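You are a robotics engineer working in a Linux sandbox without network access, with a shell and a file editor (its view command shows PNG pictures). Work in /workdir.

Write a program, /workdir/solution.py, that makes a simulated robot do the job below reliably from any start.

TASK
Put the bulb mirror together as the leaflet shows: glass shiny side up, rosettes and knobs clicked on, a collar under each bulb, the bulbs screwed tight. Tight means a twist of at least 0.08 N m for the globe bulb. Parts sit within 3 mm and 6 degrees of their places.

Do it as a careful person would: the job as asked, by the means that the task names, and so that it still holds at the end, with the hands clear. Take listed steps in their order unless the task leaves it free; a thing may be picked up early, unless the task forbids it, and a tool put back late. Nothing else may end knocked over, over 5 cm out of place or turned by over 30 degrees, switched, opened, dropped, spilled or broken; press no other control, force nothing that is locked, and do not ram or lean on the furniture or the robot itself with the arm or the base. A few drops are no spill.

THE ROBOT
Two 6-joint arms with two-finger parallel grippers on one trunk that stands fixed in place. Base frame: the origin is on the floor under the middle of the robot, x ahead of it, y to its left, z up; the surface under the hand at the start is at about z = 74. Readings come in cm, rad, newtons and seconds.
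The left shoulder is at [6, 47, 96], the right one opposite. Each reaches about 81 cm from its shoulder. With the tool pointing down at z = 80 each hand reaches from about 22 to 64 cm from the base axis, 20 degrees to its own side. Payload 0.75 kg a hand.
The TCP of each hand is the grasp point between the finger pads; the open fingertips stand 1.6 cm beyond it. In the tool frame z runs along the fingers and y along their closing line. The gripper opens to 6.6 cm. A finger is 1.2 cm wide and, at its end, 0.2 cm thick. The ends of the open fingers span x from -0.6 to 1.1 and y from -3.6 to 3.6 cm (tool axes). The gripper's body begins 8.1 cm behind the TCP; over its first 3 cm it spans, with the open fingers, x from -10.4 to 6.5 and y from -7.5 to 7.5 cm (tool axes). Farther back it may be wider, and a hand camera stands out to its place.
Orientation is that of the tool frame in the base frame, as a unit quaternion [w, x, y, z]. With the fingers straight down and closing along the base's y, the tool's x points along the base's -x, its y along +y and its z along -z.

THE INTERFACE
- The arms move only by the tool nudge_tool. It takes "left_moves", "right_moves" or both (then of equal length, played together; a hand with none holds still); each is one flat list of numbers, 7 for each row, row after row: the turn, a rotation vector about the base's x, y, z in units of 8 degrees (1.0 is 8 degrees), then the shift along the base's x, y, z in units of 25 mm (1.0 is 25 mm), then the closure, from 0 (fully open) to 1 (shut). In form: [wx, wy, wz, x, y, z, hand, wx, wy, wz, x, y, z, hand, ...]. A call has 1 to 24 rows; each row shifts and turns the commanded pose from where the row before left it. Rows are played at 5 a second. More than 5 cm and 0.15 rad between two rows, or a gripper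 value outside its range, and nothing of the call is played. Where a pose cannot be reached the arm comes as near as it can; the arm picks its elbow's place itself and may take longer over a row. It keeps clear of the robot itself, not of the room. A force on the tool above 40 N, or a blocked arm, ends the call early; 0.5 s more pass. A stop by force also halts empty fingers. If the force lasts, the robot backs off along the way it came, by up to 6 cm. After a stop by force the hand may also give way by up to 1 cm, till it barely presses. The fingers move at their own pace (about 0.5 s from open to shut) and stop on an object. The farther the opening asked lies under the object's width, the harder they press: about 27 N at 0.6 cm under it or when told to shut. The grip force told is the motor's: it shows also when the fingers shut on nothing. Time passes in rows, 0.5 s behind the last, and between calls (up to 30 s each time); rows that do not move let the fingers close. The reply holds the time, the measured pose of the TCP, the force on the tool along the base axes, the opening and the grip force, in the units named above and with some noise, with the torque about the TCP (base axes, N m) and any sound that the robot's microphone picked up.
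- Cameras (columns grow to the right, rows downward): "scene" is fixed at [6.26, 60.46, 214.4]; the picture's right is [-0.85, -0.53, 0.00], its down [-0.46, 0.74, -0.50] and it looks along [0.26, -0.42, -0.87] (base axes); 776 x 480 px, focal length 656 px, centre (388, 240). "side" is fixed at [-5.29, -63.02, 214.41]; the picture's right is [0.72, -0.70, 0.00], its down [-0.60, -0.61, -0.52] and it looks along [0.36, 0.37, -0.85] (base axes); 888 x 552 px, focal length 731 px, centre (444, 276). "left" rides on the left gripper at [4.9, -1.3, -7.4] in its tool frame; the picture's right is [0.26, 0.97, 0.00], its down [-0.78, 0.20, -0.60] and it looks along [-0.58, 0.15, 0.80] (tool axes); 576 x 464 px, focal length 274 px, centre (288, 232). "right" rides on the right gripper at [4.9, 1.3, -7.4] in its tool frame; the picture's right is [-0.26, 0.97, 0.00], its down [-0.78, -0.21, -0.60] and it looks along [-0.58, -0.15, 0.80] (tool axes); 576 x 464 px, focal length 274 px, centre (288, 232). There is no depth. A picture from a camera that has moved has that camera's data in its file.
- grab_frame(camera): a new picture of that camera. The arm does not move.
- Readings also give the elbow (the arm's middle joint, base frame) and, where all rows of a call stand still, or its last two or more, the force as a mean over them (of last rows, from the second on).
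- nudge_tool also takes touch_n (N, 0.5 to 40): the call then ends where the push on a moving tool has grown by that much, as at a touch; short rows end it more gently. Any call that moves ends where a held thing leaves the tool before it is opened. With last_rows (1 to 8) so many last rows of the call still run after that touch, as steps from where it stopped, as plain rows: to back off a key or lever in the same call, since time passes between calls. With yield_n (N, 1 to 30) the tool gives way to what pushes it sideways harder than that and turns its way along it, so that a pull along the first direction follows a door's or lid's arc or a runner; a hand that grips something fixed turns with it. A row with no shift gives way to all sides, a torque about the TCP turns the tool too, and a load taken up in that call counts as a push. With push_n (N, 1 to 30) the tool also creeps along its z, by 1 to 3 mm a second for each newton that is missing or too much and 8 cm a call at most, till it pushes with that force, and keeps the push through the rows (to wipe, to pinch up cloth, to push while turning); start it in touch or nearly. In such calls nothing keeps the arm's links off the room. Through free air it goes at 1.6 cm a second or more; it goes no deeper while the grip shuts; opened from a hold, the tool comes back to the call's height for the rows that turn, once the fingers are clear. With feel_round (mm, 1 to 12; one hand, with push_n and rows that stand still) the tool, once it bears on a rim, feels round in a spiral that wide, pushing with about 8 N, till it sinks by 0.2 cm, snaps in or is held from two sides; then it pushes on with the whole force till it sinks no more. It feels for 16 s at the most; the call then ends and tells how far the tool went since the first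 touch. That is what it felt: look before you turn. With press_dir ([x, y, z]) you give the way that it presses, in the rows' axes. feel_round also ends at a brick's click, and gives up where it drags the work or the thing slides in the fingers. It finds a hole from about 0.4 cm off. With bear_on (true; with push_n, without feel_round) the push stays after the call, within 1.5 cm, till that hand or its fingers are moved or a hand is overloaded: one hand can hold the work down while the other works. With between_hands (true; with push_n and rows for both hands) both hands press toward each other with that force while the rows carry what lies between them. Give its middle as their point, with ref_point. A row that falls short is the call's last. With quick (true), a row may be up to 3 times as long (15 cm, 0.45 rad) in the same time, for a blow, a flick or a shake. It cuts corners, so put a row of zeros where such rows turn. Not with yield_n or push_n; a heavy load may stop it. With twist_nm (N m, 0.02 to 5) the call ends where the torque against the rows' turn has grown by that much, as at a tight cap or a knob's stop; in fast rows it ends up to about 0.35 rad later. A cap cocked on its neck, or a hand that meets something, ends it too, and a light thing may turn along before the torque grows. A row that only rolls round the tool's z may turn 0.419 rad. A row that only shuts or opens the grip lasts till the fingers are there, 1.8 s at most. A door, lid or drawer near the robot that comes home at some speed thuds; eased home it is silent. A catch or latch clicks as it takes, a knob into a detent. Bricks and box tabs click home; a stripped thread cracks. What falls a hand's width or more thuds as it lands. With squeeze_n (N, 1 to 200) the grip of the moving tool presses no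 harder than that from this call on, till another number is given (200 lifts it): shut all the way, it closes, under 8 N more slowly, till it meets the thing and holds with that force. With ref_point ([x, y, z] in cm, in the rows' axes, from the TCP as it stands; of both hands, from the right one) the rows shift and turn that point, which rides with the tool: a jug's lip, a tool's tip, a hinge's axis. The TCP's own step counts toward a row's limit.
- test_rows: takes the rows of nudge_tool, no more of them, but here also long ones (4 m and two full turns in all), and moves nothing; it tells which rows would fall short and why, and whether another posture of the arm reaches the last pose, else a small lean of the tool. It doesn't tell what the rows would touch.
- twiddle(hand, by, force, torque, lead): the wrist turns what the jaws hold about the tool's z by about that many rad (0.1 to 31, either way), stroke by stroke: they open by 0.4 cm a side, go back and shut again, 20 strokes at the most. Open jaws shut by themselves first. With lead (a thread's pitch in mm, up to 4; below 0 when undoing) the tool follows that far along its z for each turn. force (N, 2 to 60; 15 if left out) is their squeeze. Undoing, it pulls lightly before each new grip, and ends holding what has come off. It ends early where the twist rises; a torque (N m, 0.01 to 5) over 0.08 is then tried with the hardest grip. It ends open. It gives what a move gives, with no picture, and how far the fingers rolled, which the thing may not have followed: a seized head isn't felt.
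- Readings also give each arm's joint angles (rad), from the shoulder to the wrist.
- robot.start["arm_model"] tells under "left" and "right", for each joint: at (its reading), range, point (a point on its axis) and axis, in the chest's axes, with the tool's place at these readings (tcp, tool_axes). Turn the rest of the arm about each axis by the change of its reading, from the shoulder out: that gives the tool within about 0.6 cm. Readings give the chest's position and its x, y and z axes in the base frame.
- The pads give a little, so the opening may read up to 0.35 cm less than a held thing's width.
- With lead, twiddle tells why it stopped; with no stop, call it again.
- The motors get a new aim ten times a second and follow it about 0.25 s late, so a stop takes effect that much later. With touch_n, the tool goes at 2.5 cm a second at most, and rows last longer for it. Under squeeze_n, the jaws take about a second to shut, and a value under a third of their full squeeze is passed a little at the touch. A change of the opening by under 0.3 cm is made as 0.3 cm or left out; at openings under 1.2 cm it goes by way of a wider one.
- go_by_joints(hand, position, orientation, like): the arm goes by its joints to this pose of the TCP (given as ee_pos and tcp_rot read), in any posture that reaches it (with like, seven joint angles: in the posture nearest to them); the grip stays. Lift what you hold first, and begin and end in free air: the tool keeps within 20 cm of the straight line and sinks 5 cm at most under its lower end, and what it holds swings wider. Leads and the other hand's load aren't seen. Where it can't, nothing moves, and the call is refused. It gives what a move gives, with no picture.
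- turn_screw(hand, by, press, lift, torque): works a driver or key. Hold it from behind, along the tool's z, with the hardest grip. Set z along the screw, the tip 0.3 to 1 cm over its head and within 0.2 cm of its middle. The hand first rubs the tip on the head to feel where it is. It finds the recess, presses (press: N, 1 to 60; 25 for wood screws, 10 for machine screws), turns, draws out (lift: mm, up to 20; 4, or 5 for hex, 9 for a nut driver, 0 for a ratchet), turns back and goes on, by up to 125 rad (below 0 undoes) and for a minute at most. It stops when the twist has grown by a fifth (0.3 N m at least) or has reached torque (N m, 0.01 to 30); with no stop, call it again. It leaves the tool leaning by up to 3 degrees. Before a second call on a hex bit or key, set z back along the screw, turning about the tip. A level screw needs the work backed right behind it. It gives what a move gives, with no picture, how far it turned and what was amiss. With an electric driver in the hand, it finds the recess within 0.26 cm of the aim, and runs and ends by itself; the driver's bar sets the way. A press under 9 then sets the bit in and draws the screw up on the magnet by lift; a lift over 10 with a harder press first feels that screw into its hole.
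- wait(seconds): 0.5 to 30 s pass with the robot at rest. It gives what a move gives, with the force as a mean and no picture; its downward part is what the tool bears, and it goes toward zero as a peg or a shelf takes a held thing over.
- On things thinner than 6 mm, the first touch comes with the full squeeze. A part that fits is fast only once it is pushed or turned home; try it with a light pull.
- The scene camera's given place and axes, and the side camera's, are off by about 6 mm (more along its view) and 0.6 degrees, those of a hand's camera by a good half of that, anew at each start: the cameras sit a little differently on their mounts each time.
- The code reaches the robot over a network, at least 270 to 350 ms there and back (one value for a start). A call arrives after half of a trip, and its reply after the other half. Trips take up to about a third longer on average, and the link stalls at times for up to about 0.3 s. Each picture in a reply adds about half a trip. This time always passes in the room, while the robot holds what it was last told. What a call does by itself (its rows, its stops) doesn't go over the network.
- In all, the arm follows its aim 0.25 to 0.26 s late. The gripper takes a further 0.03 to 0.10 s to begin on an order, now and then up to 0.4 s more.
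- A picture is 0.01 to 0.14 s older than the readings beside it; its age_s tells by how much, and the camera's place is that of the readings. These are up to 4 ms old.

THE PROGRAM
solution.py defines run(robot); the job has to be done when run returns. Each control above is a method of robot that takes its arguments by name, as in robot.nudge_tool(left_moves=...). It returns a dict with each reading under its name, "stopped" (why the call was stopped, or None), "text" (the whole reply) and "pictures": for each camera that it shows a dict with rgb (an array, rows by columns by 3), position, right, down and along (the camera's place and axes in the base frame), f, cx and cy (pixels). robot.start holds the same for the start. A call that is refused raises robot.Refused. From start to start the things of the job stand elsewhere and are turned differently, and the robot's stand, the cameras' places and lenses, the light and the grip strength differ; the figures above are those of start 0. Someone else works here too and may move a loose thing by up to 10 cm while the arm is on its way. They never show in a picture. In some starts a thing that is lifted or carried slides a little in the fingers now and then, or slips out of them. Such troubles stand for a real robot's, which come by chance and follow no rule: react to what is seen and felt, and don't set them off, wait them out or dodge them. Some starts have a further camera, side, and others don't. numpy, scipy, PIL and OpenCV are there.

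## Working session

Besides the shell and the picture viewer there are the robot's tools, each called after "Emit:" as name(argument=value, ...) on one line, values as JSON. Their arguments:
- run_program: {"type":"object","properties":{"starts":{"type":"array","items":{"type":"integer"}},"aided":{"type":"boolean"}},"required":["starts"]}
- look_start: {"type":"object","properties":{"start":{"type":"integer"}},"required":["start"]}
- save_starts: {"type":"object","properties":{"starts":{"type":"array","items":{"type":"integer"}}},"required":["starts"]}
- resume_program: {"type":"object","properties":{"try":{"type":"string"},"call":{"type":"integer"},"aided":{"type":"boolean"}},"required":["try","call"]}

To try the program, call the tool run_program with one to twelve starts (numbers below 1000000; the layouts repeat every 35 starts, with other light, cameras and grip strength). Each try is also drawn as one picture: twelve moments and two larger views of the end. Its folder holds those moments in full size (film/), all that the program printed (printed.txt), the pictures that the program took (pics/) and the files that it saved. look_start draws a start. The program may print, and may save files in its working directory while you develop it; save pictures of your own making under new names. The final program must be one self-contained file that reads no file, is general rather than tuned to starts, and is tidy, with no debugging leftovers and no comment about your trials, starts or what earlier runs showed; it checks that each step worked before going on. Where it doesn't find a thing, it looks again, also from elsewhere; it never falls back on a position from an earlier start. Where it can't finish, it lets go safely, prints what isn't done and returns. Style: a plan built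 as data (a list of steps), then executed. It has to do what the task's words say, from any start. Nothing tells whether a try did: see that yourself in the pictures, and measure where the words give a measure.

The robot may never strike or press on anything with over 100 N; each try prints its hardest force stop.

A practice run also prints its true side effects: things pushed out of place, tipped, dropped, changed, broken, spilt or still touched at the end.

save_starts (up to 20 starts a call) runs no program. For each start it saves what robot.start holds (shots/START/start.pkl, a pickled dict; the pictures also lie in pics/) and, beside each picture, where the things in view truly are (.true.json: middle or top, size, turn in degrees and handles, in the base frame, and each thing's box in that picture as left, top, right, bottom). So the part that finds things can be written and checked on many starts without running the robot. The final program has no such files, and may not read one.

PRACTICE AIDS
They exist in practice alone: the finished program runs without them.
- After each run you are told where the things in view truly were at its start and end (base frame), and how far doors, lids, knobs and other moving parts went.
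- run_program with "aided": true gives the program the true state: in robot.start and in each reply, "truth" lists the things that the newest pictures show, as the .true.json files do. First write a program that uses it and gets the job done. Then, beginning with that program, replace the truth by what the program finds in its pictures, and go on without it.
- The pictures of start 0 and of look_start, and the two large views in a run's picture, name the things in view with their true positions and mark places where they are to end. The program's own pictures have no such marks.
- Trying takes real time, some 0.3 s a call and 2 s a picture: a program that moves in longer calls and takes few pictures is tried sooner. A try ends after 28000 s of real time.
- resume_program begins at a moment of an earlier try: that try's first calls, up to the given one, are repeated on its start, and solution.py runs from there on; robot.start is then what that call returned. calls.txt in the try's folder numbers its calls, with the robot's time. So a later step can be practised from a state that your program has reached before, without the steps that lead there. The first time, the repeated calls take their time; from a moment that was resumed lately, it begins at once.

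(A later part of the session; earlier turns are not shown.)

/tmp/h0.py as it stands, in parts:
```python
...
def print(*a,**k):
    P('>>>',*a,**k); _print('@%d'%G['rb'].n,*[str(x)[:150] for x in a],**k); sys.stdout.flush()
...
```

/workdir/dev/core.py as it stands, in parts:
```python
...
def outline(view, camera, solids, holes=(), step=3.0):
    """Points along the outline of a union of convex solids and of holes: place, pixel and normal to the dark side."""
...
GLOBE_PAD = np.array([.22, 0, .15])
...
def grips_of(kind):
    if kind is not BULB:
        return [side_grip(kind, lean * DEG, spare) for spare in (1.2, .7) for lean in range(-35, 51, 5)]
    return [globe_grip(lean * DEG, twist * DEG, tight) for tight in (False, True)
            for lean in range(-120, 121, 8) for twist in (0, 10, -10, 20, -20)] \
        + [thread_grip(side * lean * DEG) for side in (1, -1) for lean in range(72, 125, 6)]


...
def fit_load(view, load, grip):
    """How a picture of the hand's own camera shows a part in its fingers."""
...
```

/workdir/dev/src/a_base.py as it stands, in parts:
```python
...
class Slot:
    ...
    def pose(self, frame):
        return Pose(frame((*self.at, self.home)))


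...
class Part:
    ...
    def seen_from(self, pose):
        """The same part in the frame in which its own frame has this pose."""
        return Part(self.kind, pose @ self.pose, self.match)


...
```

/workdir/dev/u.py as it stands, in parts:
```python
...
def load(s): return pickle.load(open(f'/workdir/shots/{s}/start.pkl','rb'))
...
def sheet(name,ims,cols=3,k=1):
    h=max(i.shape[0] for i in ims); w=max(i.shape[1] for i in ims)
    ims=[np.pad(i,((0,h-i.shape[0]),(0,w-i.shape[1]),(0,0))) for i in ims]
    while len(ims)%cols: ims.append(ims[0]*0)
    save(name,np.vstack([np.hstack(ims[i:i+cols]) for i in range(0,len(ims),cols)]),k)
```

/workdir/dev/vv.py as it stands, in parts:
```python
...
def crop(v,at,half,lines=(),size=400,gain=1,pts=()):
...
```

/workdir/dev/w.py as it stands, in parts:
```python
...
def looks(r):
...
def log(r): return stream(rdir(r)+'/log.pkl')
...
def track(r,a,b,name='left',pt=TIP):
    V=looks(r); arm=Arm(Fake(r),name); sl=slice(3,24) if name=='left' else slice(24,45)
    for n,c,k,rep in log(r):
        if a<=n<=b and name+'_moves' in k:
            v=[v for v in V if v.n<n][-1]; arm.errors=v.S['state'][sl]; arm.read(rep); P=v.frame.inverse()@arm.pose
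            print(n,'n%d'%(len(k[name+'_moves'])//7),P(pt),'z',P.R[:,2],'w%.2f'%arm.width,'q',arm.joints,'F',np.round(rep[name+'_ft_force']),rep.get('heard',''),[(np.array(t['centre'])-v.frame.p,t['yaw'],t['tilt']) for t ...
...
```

Emit:
run_program(starts=[35,36,38,39], aided=true)

```text
start 35: the program ran to its end; ended at 643 s after 324 calls; force stops 0; side effects: none; picture: runs/026_start35/film.png
truly, at the start (base frame, cm): bulb mirror frame middle [45.3, -5.1, 76.8], turned -90.0 degrees; square looking glass middle [51.3, 26.0, 76.8], turned -91.0 degrees; bulb collar middle [37.4, -28.8, 75.9], turned -65.0 degrees; bulb collar middle [40.8, -37.5, 75.9], turned -90.0 degrees; bulb collar middle [42.6, -44.1, 75.9], turned -21.0 degrees; bulb collar middle [28.5, -28.8, 75.6], turned 130.0 degrees; bulb collar middle [29.6, -37.5, 75.9], turned 6.0 degrees; bulb collar middle [32.3, -45.0, 75.9], turned 160.0 degrees; globe bulb middle [52.6, -30.1, 76.5], turned -165.0 degrees; globe bulb middle [64.8, -34.4, 75.7], turned -179.0 degrees; globe bulb middle [62.7, -48.1, 76.0], turned 160.0 degrees; globe bulb middle [46.4, -27.2, 76.2], turned -97.0 degrees; globe bulb middle [49.8, -37.5, 78.6], turned -90.0 degrees; globe bulb middle [49.8, -44.1, 78.6], turned -90.0 degrees; corner rosette middle [35.3, 35.7, 75.5], turned -165.0 degrees; corner rosette middle [33.7, 28.3, 75.5], turned -169.0 degrees
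truly, at the end (base frame, cm): bulb mirror frame middle [45.3, -5.1, 76.8], turned -90.0 degrees; square looking glass middle [51.3, 26.0, 76.8], turned -91.0 degrees; bulb collar middle [37.4, -28.8, 75.9], turned -65.0 degrees; bulb collar middle [40.8, -37.5, 75.9], turned -90.0 degrees; bulb collar middle [42.6, -44.1, 75.9], turned -21.0 degrees; bulb collar middle [28.4, -28.8, 75.6], turned 130.0 degrees; bulb collar middle [29.6, -37.5, 75.9], turned 6.0 degrees; bulb collar middle [32.3, -45.0, 75.9], turned 160.0 degrees; globe bulb middle [47.9, -19.9, 82.2], turned 93.0 degrees; globe bulb middle [39.3, 9.7, 82.2], turned -133.0 degrees; globe bulb middle [47.8, 9.7, 82.2], turned -107.0 degrees; globe bulb middle [39.4, -19.9, 82.2], turned -97.0 degrees; globe bulb middle [56.3, 9.7, 82.2], turned 39.0 degrees; globe bulb middle [56.4, -19.9, 82.2], turned -109.0 degrees; corner rosette middle [35.3, 35.7, 75.5], turned -165.0 degrees; corner rosette middle [33.7, 28.3, 75.5], turned -169.0 degrees
@324 left [] cpu 88

start 36: the program ran to its end; ended at 396 s after 199 calls; force stops 0; side effects: none; picture: runs/026_start36/film.png
truly, at the start (base frame, cm): bulb mirror frame middle [43.0, -4.7, 76.8], turned -89.0 degrees; square looking glass middle [50.5, 26.3, 76.8], turned -90.0 degrees; bulb collar middle [40.8, -30.9, 75.9], turned -90.0 degrees; bulb collar middle [42.3, -38.3, 75.9], turned 90.0 degrees; bulb collar middle [37.9, -45.6, 75.9], turned -157.0 degrees; bulb collar middle [33.8, -30.9, 75.9], turned -90.0 degrees; bulb collar middle [33.8, -37.5, 75.9], turned -90.0 degrees; bulb collar middle [29.1, -44.8, 75.8], turned 43.0 degrees; globe bulb middle [67.2, -32.0, 75.7], turned -107.0 degrees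; globe bulb middle [58.5, -40.1, 77.2], turned -54.0 degrees; globe bulb middle [58.0, -51.6, 75.7], turned -134.0 degrees; globe bulb middle [49.8, -30.9, 78.6], turned -90.0 degrees; globe bulb middle [49.8, -37.5, 78.6], turned -90.0 degrees; globe bulb middle [54.0, -51.5, 75.7], turned -163.0 degrees; corner rosette middle [35.9, 35.7, 75.5], turned -66.0 degrees; corner rosette middle [37.4, 28.9, 75.5], turned -90.0 degrees
truly, at the end (base frame, cm): bulb mirror frame middle [43.1, -4.7, 76.8], turned -89.0 degrees; square looking glass middle [50.5, 26.3, 76.8], turned -90.0 degrees; bulb collar middle [40.7, -30.9, 75.9], turned -90.0 degrees; bulb collar middle [42.2, -38.3, 75.9], turned 90.0 degrees; bulb collar middle [37.8, -45.6, 75.9], turned -157.0 degrees; bulb collar middle [33.7, -30.9, 75.9], turned -90.0 degrees; bulb collar middle [33.7, -37.5, 75.9], turned -90.0 degrees; bulb collar middle [28.8, -44.8, 75.8], turned 43.0 degrees; globe bulb middle [45.4, 10.2, 82.2], turned -111.0 degrees; globe bulb middle [58.4, -40.1, 77.2], turned -50.0 degrees; globe bulb middle [43.4, -44.0, 76.5], turned -146.0 degrees; globe bulb middle [54.3, -19.3, 82.2], turned -40.0 degrees; globe bulb middle [53.9, 10.3, 82.2], turned -151.0 degrees; globe bulb middle [53.1, -50.9, 75.7], turned -84.0 degrees; corner rosette middle [35.9, 35.7, 75.5], turned -66.0 degrees; corner rosette middle [37.4, 28.9, 75.5], turned -90.0 degrees
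@151 set in the bulb at (2.5, -14.8): the bulb cannot be made out in the fingers
@185 set in the bulb at (2.5, -14.8): the bulb cannot be made out in the fingers
@199 left [22, 24, 26, 28, 29, 30] cpu 55

start 38: the program ran to its end; ended at 730 s after 337 calls; force stops 0; side effects: none; picture: runs/026_start38/film.png
truly, at the start (base frame, cm): bulb mirror frame middle [47.6, 8.6, 76.8], turned -91.0 degrees; square looking glass middle [56.9, 41.7, 76.8], turned -90.0 degrees; bulb collar middle [45.8, -15.9, 75.9], turned -90.0 degrees; bulb collar middle [45.8, -22.5, 75.9], turned -90.0 degrees; bulb collar middle [45.8, -29.1, 75.9], turned -90.0 degrees; bulb collar middle [35.2, -14.0, 75.9], turned 41.0 degrees; bulb collar middle [38.8, -22.5, 75.9], turned -90.0 degrees; bulb collar middle [33.7, -32.0, 75.6], turned 130.0 degrees; globe bulb middle [61.8, -15.9, 78.6], turned -90.0 degrees; globe bulb middle [72.1, -12.9, 75.7], turned -22.0 degrees; globe bulb middle [66.4, -34.9, 75.7], turned -61.0 degrees; globe bulb middle [54.8, -15.9, 78.6], turned -90.0 degrees; globe bulb middle [51.2, -21.0, 76.5], turned 116.0 degrees; globe bulb middle [44.2, -34.4, 75.7], turned 122.0 degrees; corner rosette middle [43.8, 49.7, 75.5], turned -90.0 degrees; corner rosette middle [43.8, 44.4, 75.5], turned -90.0 degrees
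truly, at the end (base frame, cm): bulb mirror frame middle [47.0, 9.1, 76.8], turned -93.0 degrees; square looking glass middle [56.9, 41.7, 76.8], turned -90.0 degrees; bulb collar middle [45.4, -15.9, 75.9], turned -90.0 degrees; bulb collar middle [45.5, -22.5, 75.9], turned -90.0 degrees; bulb collar middle [45.5, -29.1, 75.9], turned -90.0 degrees; bulb collar middle [34.8, -14.1, 75.9], turned 41.0 degrees; bulb collar middle [38.5, -22.6, 75.9], turned -90.0 degrees; bulb collar middle [33.4, -32.1, 75.6], turned 131.0 degrees; globe bulb middle [48.8, -5.9, 82.2], turned 99.0 degrees; globe bulb middle [72.1, -12.9, 75.7], turned -22.0 degrees; globe bulb middle [60.3, -16.5, 78.0], turned -51.0 degrees; globe bulb middle [58.7, 23.3, 82.2], turned -31.0 degrees; globe bulb middle [57.2, -6.3, 82.2], turned -61.0 degrees; globe bulb middle [50.3, 23.7, 82.2], turned -13.0 degrees; corner rosette middle [43.8, 49.7, 75.5], turned -90.0 degrees; corner rosette middle [43.8, 44.4, 75.5], turned -90.0 degrees
@146 set in the bulb at (2.5, 14.8): the bulb is no longer where it was
@229 set in the bulb at (2.5, -14.8): the bulb cannot be made out in the fingers
@297 set in the bulb at (-6.0, 14.8): the bulb cannot be made out in the fingers
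@327 set in the bulb at (-6.0, 14.8): the bulb cannot be made out in the fingers
@337 left [24, 26, 28, 29, 30] cpu 89

start 39: the program ran to its end; ended at 305 s after 146 calls; force stops 0; side effects: none; picture: runs/026_start39/film.png
truly, at the start (base frame, cm): bulb mirror frame middle [44.7, 0.4, 76.8], turned -92.0 degrees; square looking glass middle [51.4, 31.7, 76.8], turned -92.0 degrees; bulb collar middle [40.8, -25.9, 75.9], turned -90.0 degrees; bulb collar middle [43.5, -32.4, 75.9], turned -88.0 degrees; bulb collar middle [38.5, -41.3, 75.9], turned 13.0 degrees; bulb collar middle [30.7, -26.1, 75.9], turned 1.0 degrees; bulb collar middle [35.1, -33.0, 75.9], turned 173.0 degrees; bulb collar middle [29.7, -42.8, 75.6], turned -133.0 degrees; globe bulb middle [62.2, -22.9, 76.2], turned -1.0 degrees; globe bulb middle [73.3, -29.1, 75.7], turned -177.0 degrees; globe bulb middle [64.0, -44.8, 75.7], turned -140.0 degrees; globe bulb middle [49.8, -25.9, 78.6], turned -90.0 degrees; globe bulb middle [49.8, -32.5, 78.6], turned -90.0 degrees; globe bulb middle [47.4, -52.9, 75.7], turned 55.0 degrees; corner rosette middle [38.7, 40.2, 75.5], turned -92.0 degrees; corner rosette middle [38.4, 34.9, 75.5], turned -92.0 degrees
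truly, at the end (base frame, cm): bulb mirror frame middle [44.1, 1.0, 76.8], turned -94.0 degrees; square looking glass middle [51.4, 31.7, 76.8], turned -92.0 degrees; bulb collar middle [40.8, -25.9, 75.9], turned -90.0 degrees; bulb collar middle [43.5, -32.4, 75.9], turned -88.0 degrees; bulb collar middle [38.5, -41.3, 75.9], turned 13.0 degrees; bulb collar middle [30.7, -26.1, 75.9], turned 1.0 degrees; bulb collar middle [35.1, -33.0, 75.9], turned 173.0 degrees; bulb collar middle [29.8, -42.8, 75.6], turned -133.0 degrees; globe bulb middle [62.3, -22.9, 76.2], turned -1.0 degrees; globe bulb middle [73.3, -29.1, 75.7], turned -177.0 degrees; globe bulb middle [64.0, -44.8, 75.7], turned -140.0 degrees; globe bulb middle [49.8, -25.9, 78.6], turned -90.0 degrees; globe bulb middle [37.0, -13.4, 82.2], turned -154.0 degrees; globe bulb middle [47.4, -52.9, 75.7], turned 55.0 degrees; corner rosette middle [38.7, 40.2, 75.5], turned -92.0 degrees; corner rosette middle [38.4, 34.9, 75.5], turned -92.0 degrees
@94 set in the bulb at (11.0, 14.8): the bulb cannot be made out in the fingers
@125 set in the bulb at (11.0, 14.8): the bulb cannot be made out in the fingers
@146 left [16, 18, 20, 22, 24, 26, 28, 29, 30] cpu 40
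```

```bash
cd /workdir/runs; grep -v regs 026_start35/detail.txt | cut -c1-150 | tail -n +4
```

```text
  glass [ 5.96 31.09 76.81] [ 0.22 -0.07 -1.15] 0.86 [([45.3, -5.1, 76.8], -90.0, 0), ([51.3, 26.0, 76.8], -91.0, 0)]
#16 call 65 t 120 set in the bulb at (11.0, 14.8)
  hop right [ 49.9 -37.5  80.3] m0.83 lean 32 open 5.7 -> [39.3  9.7 78.4] cost 3.7 @65
   again [-0.   0.9  0.7] 0  truth[1 1 1] t0
   load 0.73 [0.37 0.03 0.03] lean 31 y 0   truth[1 0 0] t0
   load 0.63 [ 0.4   0.03 -0.35] lean 31 y 1 reg  truth[-1 -1  0] t1
   load 0.74 [ 0.36  0.01 -0.29] lean 27 y -0 reg  truth[1 0 0] t1
   in c[ 0.8 -0.6 15.5]  c[1.3 1.4 2.6]  c[1.1 1.9 0.9]  F 4.0 
  hop left [39.3  9.7 83.8] m1.00 lean 24 open 5.7 -> goal cost 0.2 @84
   again [-0.1  0.3  0.2] 0  truth[0 0 0] t0
   load 0.63 [0.15 0.   0.14] lean 24 y -0 reg  truth[0 0 0] t1
   load 0.53 [0.12 0.01 0.19] lean 24 y 0 reg  truth[1 1 0] t1
   load 0.45 [ 0.17 -0.01  0.13] lean 25 y -0 reg  truth[-1  1  0] t1
   in c[ 0.4 -2.4 13.4]  c[-1.4  0.3 10.7]  c[-1.1 -0.2  5.9]  c[ 0.6 -0.5  0.6]  F 1.8 
#18 call 104 t 208 set in the bulb at (11.0, -14.8)
  hop right [ 49.9 -44.1  80.3] m0.84 lean 24 open 5.7 -> goal cost 0.3 @104
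   again [-0.3 -0.4  0.6] 0  truth[1 0 1] t0
   load 0.71 [ 0.4   0.02 -0.01] lean 24 y 1   truth[ 1 -1  1] t1
   load 0.57 [ 0.29  0.01 -0.31] lean 23 y -1 reg  truth[1 0 0] t2
   load 0.67 [ 0.34  0.02 -0.4 ] lean 22 y 0 reg  truth[0 0 1] t1
   in c[-0.8  0.2 14.3]  c[ 0.5 -0.6  1.7]  F 0.5 
#20 call 122 t 245 set in the bulb at (2.5, 14.8)
  hop right [ 64.3 -48.6  76.3] t86 a-20 m0.86 lean 96 open 5.7 -> [ 31.8 -32.8  75.3] cost 6.0 @122
   again [ 0.5 -0.2 -0. ] 2  truth[1 1 2] t81
   load 0.64 [ 0.34  0.03 -0.1 ] lean 82 y 26   truth[ 0 -1  0] t81
   load 0.65 [ 0.32  0.03 -0.28] lean 79 y 25   truth[ 1 -1 -1] t76
  closer bulb [ 36.4 -35.3  77.1] t71 a-30 m0.00 -> [ 36.  -35.2  77.2] t68 a-37 m1.00
  hop right [ 36.  -35.2  77.2] t68 a-37 m1.00 lean 48 open 5.7 -> goal cost 0.7 @140
   again [0.6 0.2 1. ] 2  truth[ 2 -2  1] t71
   load 0.80 [0.27 0.02 0.08] lean 48 y 0   truth[ 2 -1  0] t71
   load 0.54 [0.29 0.02 0.08] lean 52 y 1 reg  truth[ 0 -1  1] t5
   load 0.55 [0.27 0.02 0.1 ] lean 52 y 1 reg  truth[ 0 -1  0] t1
   in c[ 0.6 -1.3  1.3]  F 1.8 
#22 call 156 t 318 set in the bulb at (2.5, -14.8)
  hop right [ 52.6 -28.6  77.2] t72 a90 m0.78 lean 88 open 5.2 -> [ 31.8 -32.8  75.3] cost 6.5 @156
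   again [ 0.3 -0.2 -0.1] 1  truth[0 0 2] t71
   load 0.71 [0.24 0.02 0.68] lean 73 y 11   truth[ 1  1 -2] t72
   load 0.73 [0.27 0.02 0.66] lean 65 y 13   truth[ 0 -3 -4] t85
  closer bulb [ 36.2 -35.3  77.2] t71 a-30 m0.00 -> [ 35.1 -34.5  77.2] t56 a-40 m1.00
  hop right [ 35.1 -34.5  77.2] t56 a-40 m1.00 lean 24 open 5.7 -> goal cost 1.3 @174
   again [0.1 0.1 1.3] 2  truth[ 2 -1 -1] t71
   load 0.77 [0.13 0.02 0.14] lean 36 y -3 reg  truth[0 0 2] t71
   load 0.58 [ 0.02 -0.    0.32] lean 38 y -2 reg  truth[0 0 0] t2
   load 0.50 [0.06 0.01 0.24] lean 36 y -1 reg  truth[0 0 0] t1
   in c[ 0.1  0.8 12.3]  c[ 0.9 -0.2  3.8]  c[ 0.1 -0.7 -0.6]  F 5.0 
#24 call 192 t 391 set in the bulb at (-6.0, 14.8)
  hop right [ 66.4 -34.4  76.3] t76 a2 m0.85 lean 88 open 5.2 -> [ 31.8 -32.8  75.3] cost 6.2 @192
   again [-0.3 -0.8  0.8] 1  truth[ 1 -1  3] t71
   load 0.65 [0.53 0.04 0.67] lean 77 y -9   truth[0 1 0] t72
   load 0.73 [0.52 0.03 0.77] lean 72 y -8   truth[ 1 -1  0] t76
  closer bulb [ 36.5 -35.3  77.2] t71 a-30 m0.00 -> [ 35.9 -35.1  77.2] t69 a-32 m1.00
  hop right [ 35.9 -35.1  77.2] t69 a-32 m1.00 lean 40 open 5.7 -> goal cost 0.4 @211
   again [0.8 0.2 0.5] 1  truth[ 2 -1  2] t71
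   load 0.77 [0.37 0.02 0.57] lean 41 y 0   truth[ 1 -1  1] t71
   load 0.54 [0.36 0.01 0.59] lean 42 y 2 reg  truth[ 0 -1  0] t3
   load 0.55 [0.35 0.01 0.61] lean 41 y 2 reg  truth[1 0 0] t1
   in c[0.9 0.1 5.4]  c[ 0.2 -1.1 -0.5]  F 2.9 
#26 call 230 t 467 set in the bulb at (-6.0, -14.8)
  hop right [ 46.5 -25.7  76.3] t93 a90 m0.87 lean 104 open 5.2 -> [ 35.2 -38.7  75.3] cost 7.7 @230
   again [ 0.6  0.8 -0.2] 1  truth[2 0 2] t89
   load 0.66 [0.44 0.02 0.73] lean 80 y 3   truth[ 0  1 -5] t90
   load 0.65 [0.4  0.01 0.79] lean 82 y 3   truth[ 1  0 -5] t91
  closer bulb [ 35.3 -33.5  77.1] t71 a90 m0.00 -> [ 35.1 -34.6  77.3] t67 a91 m1.00
  hop right [ 35.1 -34.6  77.3] t67 a91 m1.00 lean 48 open 5.7 -> goal cost 1.4 @248
   again [ 0.8  0.1 -0. ] 1  truth[1 0 2] t71
   load 0.77 [0.28 0.02 0.33] lean 48 y 11   truth[ 1 -1  0] t71
   load 0.56 [0.25 0.01 0.4 ] lean 47 y 11 reg  truth[1 1 0] t5
   load 0.47 [0.2 0.  0.5] lean 47 y 11 reg  truth[1 1 0] t6
   in c[0.5 2.  4.7]  c[-0.5  0.5 -1.1]  F 6.3 
#28 call 267 t 537 click on the white knob at (-12.0, 4.5)
  hop left [33.1 17.5 75.7] m0.86 lean 5 open 4.0 -> goal cost 0.1 @267
   again [ 0.   0.3 -1. ] 0 
   load 0.73 [0.37 0.03 1.16] lean 6 y 0  
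   load 0.68 [0.35 0.04 1.17] lean 11 y 2 reg 
   load 0.71 [0.33 0.05 1.21] lean 11 y 1 reg 
   in c[-0.6 -0.4 13.7]  c[ 1.1 -0.5  4.2]  c[ 1.7 -0.7  0.3]  L[ 1.6 -1.  -1.3]  L[ 1.6 -1.  -1.6]  L[ 1.3 -1.  -2.7]  L[ 1.3 -1.3 -3.7]  F 14.2 snap
#29 call 291 t 578 click on the orange knob at (-12.0, -4.5)
  hop left [30.6 35.2 75.7] m0.99 lean 20 open 4.0 -> goal cost 0.9 @291
   again [-0.5 -1.9 -1.2] 0 
   load 0.72 [0.41 0.01 1.03] lean 24 y 3  
   load 0.74 [0.44 0.02 1.01] lean 24 y 3  
   load 0.68 [0.44 0.02 1.01] lean 24 y 4  
   in c[ 0.6 -0.1  0.2]  L[ 0.8 -0.4 -0.3]  L[ 0.7 -0.3 -0.8]  L[ 0.5 -0.7 -0.8]  L[ 0.6 -0.6 -2.1]  F 18.3 snap
#30 call 312 t 616 check the mirror
   at globe m0.64 [ 0.3 -0.3 -0.2] ++++
   at globe m0.73 [ 0.2  0.1 -0.3] ++++
   at globe m0.81 [ 0.  -0.1  0.1] ++++
   at globe m0.94 [ 0.1  0.2 -0.3] ++++
   at globe m0.81 [-0.1  0.   0.2] ++++
   at globe m0.95 [-0.2  0.1  0.4] ++++
   at white knob m0.97 [ 0.9  0.  -2. ] ++++
   at orange knob m0.89 [ 0.9 -0.  -1.6] ++++
#end call 321
>>> left [] cpu 88
```

```bash
cd /workdir/runs; grep -v regs 026_start39/detail.txt | cut -c1-150 | tail -n +6;  grep -v regs 026_start36/detail.txt | cut -c1-150 | tail -n +6
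```

```text
  hop right [ 50.3 -32.3  80.3] m0.91 lean 24 open 5.7 -> [ 38.7 -14.1  78.4] cost 4.0 @65
   again [-0.6 -0.6  0.5] 0  truth[1 0 1] t0
   load 0.62 [0.3  0.02 0.18] lean 25 y -1   truth[1 0 0] t1
   load 0.69 [ 0.29 -0.    0.26] lean 25 y -2 reg  truth[0 0 0] t0
   load 0.70 [0.34 0.01 0.18] lean 23 y -2 reg  truth[0 1 1] t0
   in c[-1.   0.  14.4]  c[1.2 0.6 2.4]  L[1.2 0.3 1.1]  F 3.7 
  hop left [ 38.7 -14.1  83.8] m1.00 lean 40 open 5.7 -> goal cost 0.6 @83
   again [-0.6  0.7  0.8] 0  truth[0 0 1] t0
   load 0.48 [ 0.12 -0.01  0.24] lean 37 y 0   truth[-2  3  0] t2
   load 0.43 [ 0.12 -0.01  0.28] lean 38 y 1 reg  truth[-3  4  0] t0
>>> set in the bulb at (11.0, 14.8): the bulb cannot be made out in the fingers
   load 0.51 [ 0.15 -0.01  0.26] lean 38 y 0 reg  truth[1 2 1] t0
   load 0.55 [ 0.12 -0.    0.33] lean 38 y 1 reg  truth[2 0 1] t0
   in c[ 2.  -1.1  7.3]  c[ 3.1 -3.9  4.8]  L[ 2.6 -4.4  1.2]  F 4.8 
#16 call 113 t 222 set in the bulb at (11.0, 14.8)
  hop left [ 38.3 -13.9  83.8] m1.00 lean 40 open 5.7 -> goal cost 0.5 @113
   again [-2.9  2.3  0.3] 0  truth[1 1 0] t0
   load 0.60 [ 0.53 -0.01  0.33] lean 38 y -0   truth[-2  2  0] t2
   load 0.45 [ 0.52 -0.01  0.38] lean 38 y 0 reg  truth[-3  3  0] t0
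   load 0.41 [ 0.54 -0.01  0.36] lean 38 y -0 reg  truth[-3  3  0] t1
>>> set in the bulb at (11.0, 14.8): the bulb cannot be made out in the fingers
#end call 125
   load 0.52 [ 0.57 -0.01  0.31] lean 38 y -0   truth[-1  2  0] t1
   load 0.65 [ 0.57 -0.01  0.32] lean 38 y 0   truth[-2  2  0] t1
   in c[ 2.   2.5 13.5]  c[-1.5 -3.3 16.9]  c[ 1.9 -3.8 10.1]  F[ 3.7 -7.9  7.2]  c[  5.8  -5.2 -10. ]  F 3.1 
>>> left [16, 18, 20, 22, 24, 26, 28, 29, 30] cpu 40
  closer bulb [ 58.5 -50.7  76.3] t98 a24 m0.61 -> [ 58.4 -50.6  76.6] t68 a43 m1.00
  hop right [ 49.1 -37.5  80.3] m0.88 lean 56 open 5.7 -> goal cost 3.5 @70
   again [ 0.6 -1.3  0. ] 0  truth[-1 -1  1] t0
   load 0.47 [0.17 0.   0.17] lean 53 y 1   truth[-1  1  0] t1
   load 0.58 [0.25 0.02 0.06] lean 53 y 1   truth[ 0 -1 -1] t5
   load 0.59 [0.24 0.02 0.07] lean 52 y 1 reg  truth[ 1 -1  0] t4
   in c[-0.2 -0.4 14.3]  c[1.2 1.1 5.4]  c[1.6 1.5 0.7]  F 1.1 
#18 call 88 t 171 set in the bulb at (11.0, -14.8)
  hop right [ 49.2 -30.9  80.3] m0.83 lean 24 open 5.7 -> goal cost 0.3 @88
   again [-0.9  0.2  0.4] 0  truth[0 0 1] t0
   load 0.77 [0.46 0.02 0.23] lean 24 y 2   truth[0 0 0] t2
   load 0.65 [0.45 0.01 0.09] lean 23 y 2 reg  truth[1 0 0] t2
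   load 0.67 [0.47 0.02 0.05] lean 23 y 2 reg  truth[ 0 -1  1] t0
   in c[3.3 1.8 5. ]  c[4.2 2.5 0.7]  F 5.3 
#20 call 105 t 202 set in the bulb at (2.5, 14.8)
  hop right [ 66.9 -30.6  76.4] t71 a74 m0.90 lean -88 open 5.7 -> [ 43.  -48.   75.3] cost 4.4 @105
   again [ 1.1  0.3 -0.2] 1  truth[ 0 -1  1] t71
   load 0.79 [0.25 0.01 0.07] lean -89 y -1   truth[ 0 -1  0] t72
   load 0.76 [0.24 0.01 0.06] lean -89 y -1   truth[0 0 0] t71
  closer bulb [ 43.1 -42.8  77. ] t71 a90 m0.00 -> [ 43.  -42.7  77.3] t70 a91 m1.00
  hop right [ 43.  -42.7  77.3] t70 a91 m1.00 lean 40 open 5.7 -> goal cost 0.4 @125
   again [0.4 0.4 0.7] 0  truth[-1  0  3] t71
   load 0.78 [0.16 0.01 0.28] lean 40 y 1   truth[0 0 0] t71
   load 0.60 [0.23 0.04 0.18] lean 39 y -1 reg  truth[0 0 1] t1
   load 0.62 [0.19 0.03 0.24] lean 36 y -1 reg  truth[1 1 0] t3
   in c[1.4 2.1 5.9]  c[0.9 1.5 0.1]  F 4.4 
#22 call 142 t 277 set in the bulb at (2.5, -14.8)
  hop right [ 58.4 -50.6  76.6] t68 a43 m1.00 lean 48 open 5.2 -> goal cost 5.2 @142
   again [ 0.9 -0.5 -1.6] 0  truth[ 0 -1  1] t71
   load 0.71 [ 0.15 -0.01  0.94] lean 53 y -11   truth[ 0 -1  0] t72
   load 0.44 [ 0.19 -0.    0.89] lean 52 y -11   truth[1 0 0] t1
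>>> set in the bulb at (2.5, -14.8): the bulb cannot be made out in the fingers
   load 0.70 [0.23 0.02 0.82] lean 50 y -10   truth[0 0 0] t70
#22 call 170 t 339 set in the bulb at (2.5, -14.8)
  closer bulb [ 44.3 -44.   77. ] t71 a0 m0.00 -> [ 44.1 -44.   77.2] t70 a-1 m1.00
  hop right [ 44.1 -44.   77.2] t70 a-1 m1.00 lean 48 open 5.7 -> goal cost 1.3 @174
   again [ 0.1 -0.3 -0.1] 1  truth[ 0 -1  1] t71
   load 0.73 [0.18 0.02 0.24] lean 49 y 10   truth[ 0 -1  0] t71
   load 0.52 [ 0.13 -0.01  0.36] lean 51 y 9 reg  truth[0 0 0] t2
   load 0.40 [ 0.13 -0.    0.38] lean 51 y 9 reg  truth[0 0 0] t1
>>> set in the bulb at (2.5, -14.8): the bulb cannot be made out in the fingers
#end call 185
   load 0.75 [0.18 0.01 0.3 ] lean 48 y 10   truth[-1 -1  0] t70
>>> left [22, 24, 26, 28, 29, 30] cpu 55
```

```bash
cd /workdir/dev; python3 -c "
from w import *
ims=[]
for r,ns in (('26_39',range(85,124)),('26_36',range(144,186))):
  for v in looks(r):
    if v.load and v.n in ns:
        v.hidden[:]=False; g=grips_of(v.load.kind)[0]; s=fit_load(v,v.load,g); p=s.seen_from(v.tool)
        im=crop(v,p.pose((0,0,3.6)),4.6,[],380,pts=[outline(v,v.pose,p.solids)[0]]); cv2.putText(im,'%d %.2f'%(v.n,s.match),(5,22),0,.7,(0,255,0),2); ims.append(im)
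print(len(ims)); sheet('a',ims[:12],4)
"
```

```text
12
```

View /workdir/v/a.png

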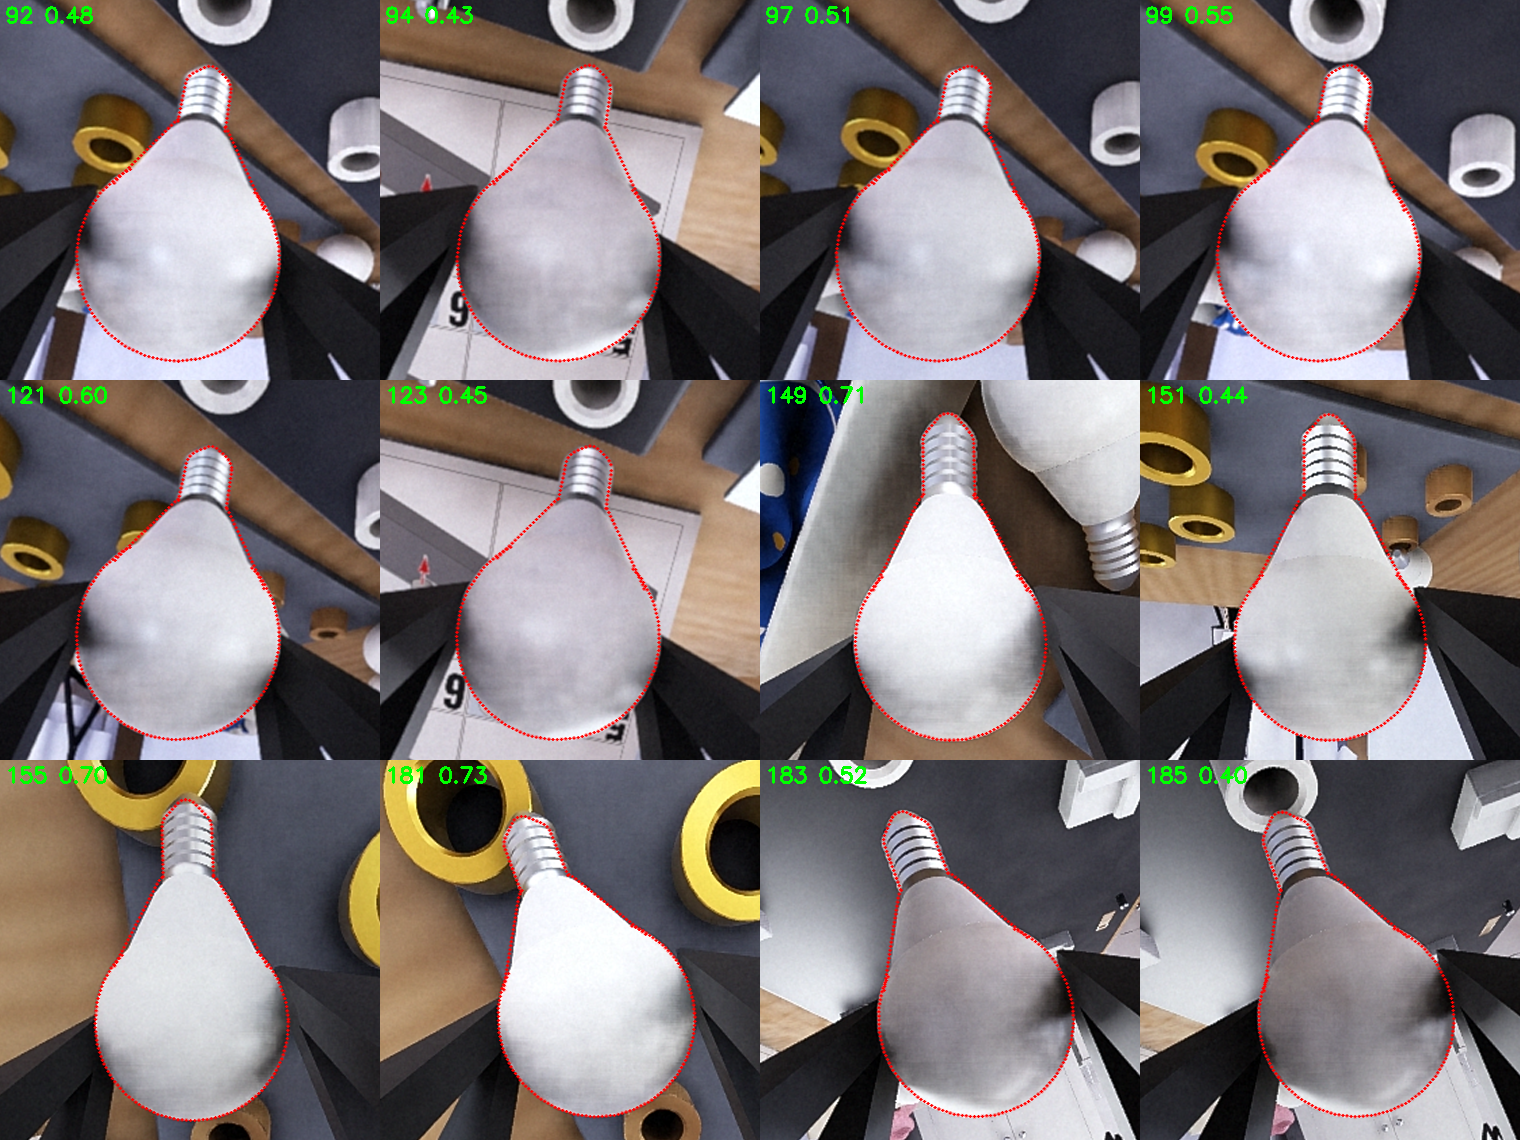

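```bash
cd /workdir/dev; cat >> w.py <<'E'
def moves(r,name='frame',tol=.15):
    last=None
    for n,c,k,rep in log(r):
        for t in rep.get('truth') or []:
            if name in t['name']:
                cur=np.r_[t['centre'],t['yaw']*.25]
                if last is None or abs(cur-last).max()>tol: print(n,t['centre'],t['yaw'],end=' | '); last=cur
    print()
E
python3 -c "
from w import *
for r in ('26_35','26_36','26_38','26_39'): moves(r)
track('26_39',85,93,'left',GLOBE_PAD)
" | cut -c1-200; grep -v regs ../runs/026_start38/detail.txt | cut -c1-130 | sed -n '18,200p' | grep -v "load 0.[5-9]"
```

```text
1 [45.3, -5.1, 76.8] -90.0 | 
1 [43.0, -4.7, 76.8] -89.0 | 
1 [47.6, 8.6, 76.8] -91.0 | 94 [47.3, 8.8, 76.8] -92.0 | 208 [47.1, 9.1, 76.8] -93.0 | 
1 [44.7, 0.4, 76.8] -92.0 | 91 [44.4, 0.7, 76.8] -93.0 | 120 [44.1, 0.9, 76.8] -94.0 | 
85 n22 [ -7.31 -12.96  89.57] z [ 0.33 -0.54 -0.77] w5.69 q [-1.09  0.78  1.06  0.04  0.62 -0.07] F [-2.  6.  0.]  
87 n3 [ -6.18 -14.12  85.28] z [ 0.33 -0.55 -0.77] w5.69 q [-1.08  0.9   0.98  0.02  0.57 -0.07] F [-3.  4. -1.]  
88 n3 [ -5.8  -14.71  84.03] z [ 0.34 -0.55 -0.76] w5.69 q [-1.08  0.94  0.94  0.03  0.56 -0.08] F [-2.  5.  1.]  
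89 n2 [ -5.97 -14.71  83.81] z [ 0.34 -0.55 -0.76] w5.69 q [-1.08  0.95  0.95  0.04  0.56 -0.08] F [ 2. -5. -1.]  
90 n3 [ -6.04 -14.66  83.73] z [ 0.34 -0.55 -0.77] w4.29 q [-1.09  0.95  0.95  0.05  0.56 -0.09] F [ 2. -2.  0.]  
91 n6 [ -6.45 -14.69  86.39] z [ 0.33 -0.54 -0.77] w4.29 q [-1.09  0.91  0.93  0.04  0.63 -0.08] F [ 0.  0. -1.]  
93 n12 [10.78 15.06 87.08] z [ 0.6   0.02 -0.8 ] w4.29 q [-0.69  0.64  1.39  0.63  0.71 -1.11] F [ 5. -5. -2.]  
   in c[-1.5  0.6 -0.1]  F 1.6 
#18 call 104 t 201 set in the bulb at (11.0, -14.8)
  hop right [ 50.5 -22.3  77.2] t70 a-140 m0.87 lean 48 open 5.7 -> goal cost 1.5 @104
   again [ 0.4 -0.7  0.1] 2  truth[-2  0  1] t71
   in c[-0.9  0.1 12.5]  c[-0.6  1.   3.7]  c[-0.6  0.7 -0.1]  F 4.7 
#20 call 125 t 247 set in the bulb at (2.5, 14.8)
  hop right [ 62.1 -16.6  80.5] t110 a-138 m1.00 lean 64 open 5.7 -> [41.4 -5.9 78.4] cost 5.5 @125
   again [1.4 2.1 0.2] 0  truth[ 9  8 25] t0
   in c[ 1.3 -0.1  1.7]  F -0.3 
  hop left [41.4 -5.9 83.8] m1.00 lean 24 open 5.7 -> goal cost 0.2 @143
>>> set in the bulb at (2.5, 14.8): the bulb is no longer where it was
  search bulb ['[ 71.2 -12.6  76.3] t72 a160 m0.90', '[ 67.8 -34.1  76.5] t71 a48 m0.89', '[ 43.2 -35.   76.5] t70 a-165 m0.89', '
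#20 call 180 t 384 set in the bulb at (2.5, 14.8)
  hop right [ 43.2 -35.   76.5] t70 a-165 m0.89 lean 56 open 5.7 -> [41.4 -5.9 78.4] cost 5.7 @180
   again [ 0.8 -1.6  1. ] 1  truth[-2 -1  4] t71
   in c[ 0.1 -0.4 12.9]  c[ 2.4 -1.7  1.6]  F 0.0 
  hop left [41.4 -5.9 83.8] m1.00 lean 24 open 5.7 -> goal cost 0.2 @201
   again [-0.4  0.6  0.7] 0  truth[-2  1  1] t0
   in c[-1.5  0.5  0.9]  F -0.3 
#22 call 218 t 465 set in the bulb at (2.5, -14.8)
  hop right [44.6 -2.8 79.5] t72 a-94 m0.82 lean 48 open 5.7 -> goal cost 2.9 @218
   again [-3.   2.3  1.2] 2  truth[0 0 2] t71
   load 0.45 [0.11 0.02 0.26] lean 50 y -10 reg  truth[ 1  0 -1] t4
>>> set in the bulb at (2.5, -14.8): the bulb cannot be made out in the fingers
   load 0.45 [0.21 0.05 0.08] lean 49 y -11 reg  truth[-1  1  1] t4
  search bulb ['[ 67.7 -34.1  76.5] t71 a48 m0.90', '[ 71.2 -12.6  76.3] t72 a159 m0.89', '[40.9 -5.6 83.8] m0.80']
#22 call 271 t 591 set in the bulb at (2.5, -14.8)
  hop right [40.9 -5.6 83.8] m0.80 lean 24 open 5.7 -> goal cost 0.1 @271
   again [-0.4 -0.1  0.6] 0  truth[-1  0  1] t0
   in c[-0.8 -0.4 13.6]  c[1.2 0.6 1.5]  F 0.4 
#24 call 288 t 622 set in the bulb at (-6.0, 14.8)
  hop right [ 67.7 -34.1  76.5] t71 a48 m0.90 lean 72 open 5.2 -> [40.9 -5.6 78.4] cost 13.1 @288
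   again [-0.1 -0.2  1.2] 1  truth[-3 -1  4] t71
   load 0.35 [0.55 0.06 1.2 ] lean 83 y 20   truth[-2  0  2] t2
>>> set in the bulb at (-6.0, 14.8): the bulb cannot be made out in the fingers
#24 call 316 t 683 set in the bulb at (-6.0, 14.8)
  closer bulb [ 62.9 -19.4  77.4] t71 a-62 m0.00 -> [ 63.1 -19.6  77.2] t100 a-19 m1.00
  hop right [ 63.1 -19.6  77.2] t100 a-19 m1.00 lean 84 open 2.6 -> [ 42.  -32.4  75.3] cost 11.0 @320
   again [ 0.4 -0.2  0.1] 1  truth[-1 -1  2] t98
   load 0.26 [-3.69  0.06  0.81] lean 65 y 0   truth[ 0  1 -3] t95
>>> set in the bulb at (-6.0, 14.8): the bulb cannot be made out in the fingers
#end call 327
   load 0.23 [-3.7   0.04  0.87] lean 79 y 2   truth[-1 -2  0] t66
>>> left [24, 26, 28, 29, 30] cpu 89
```

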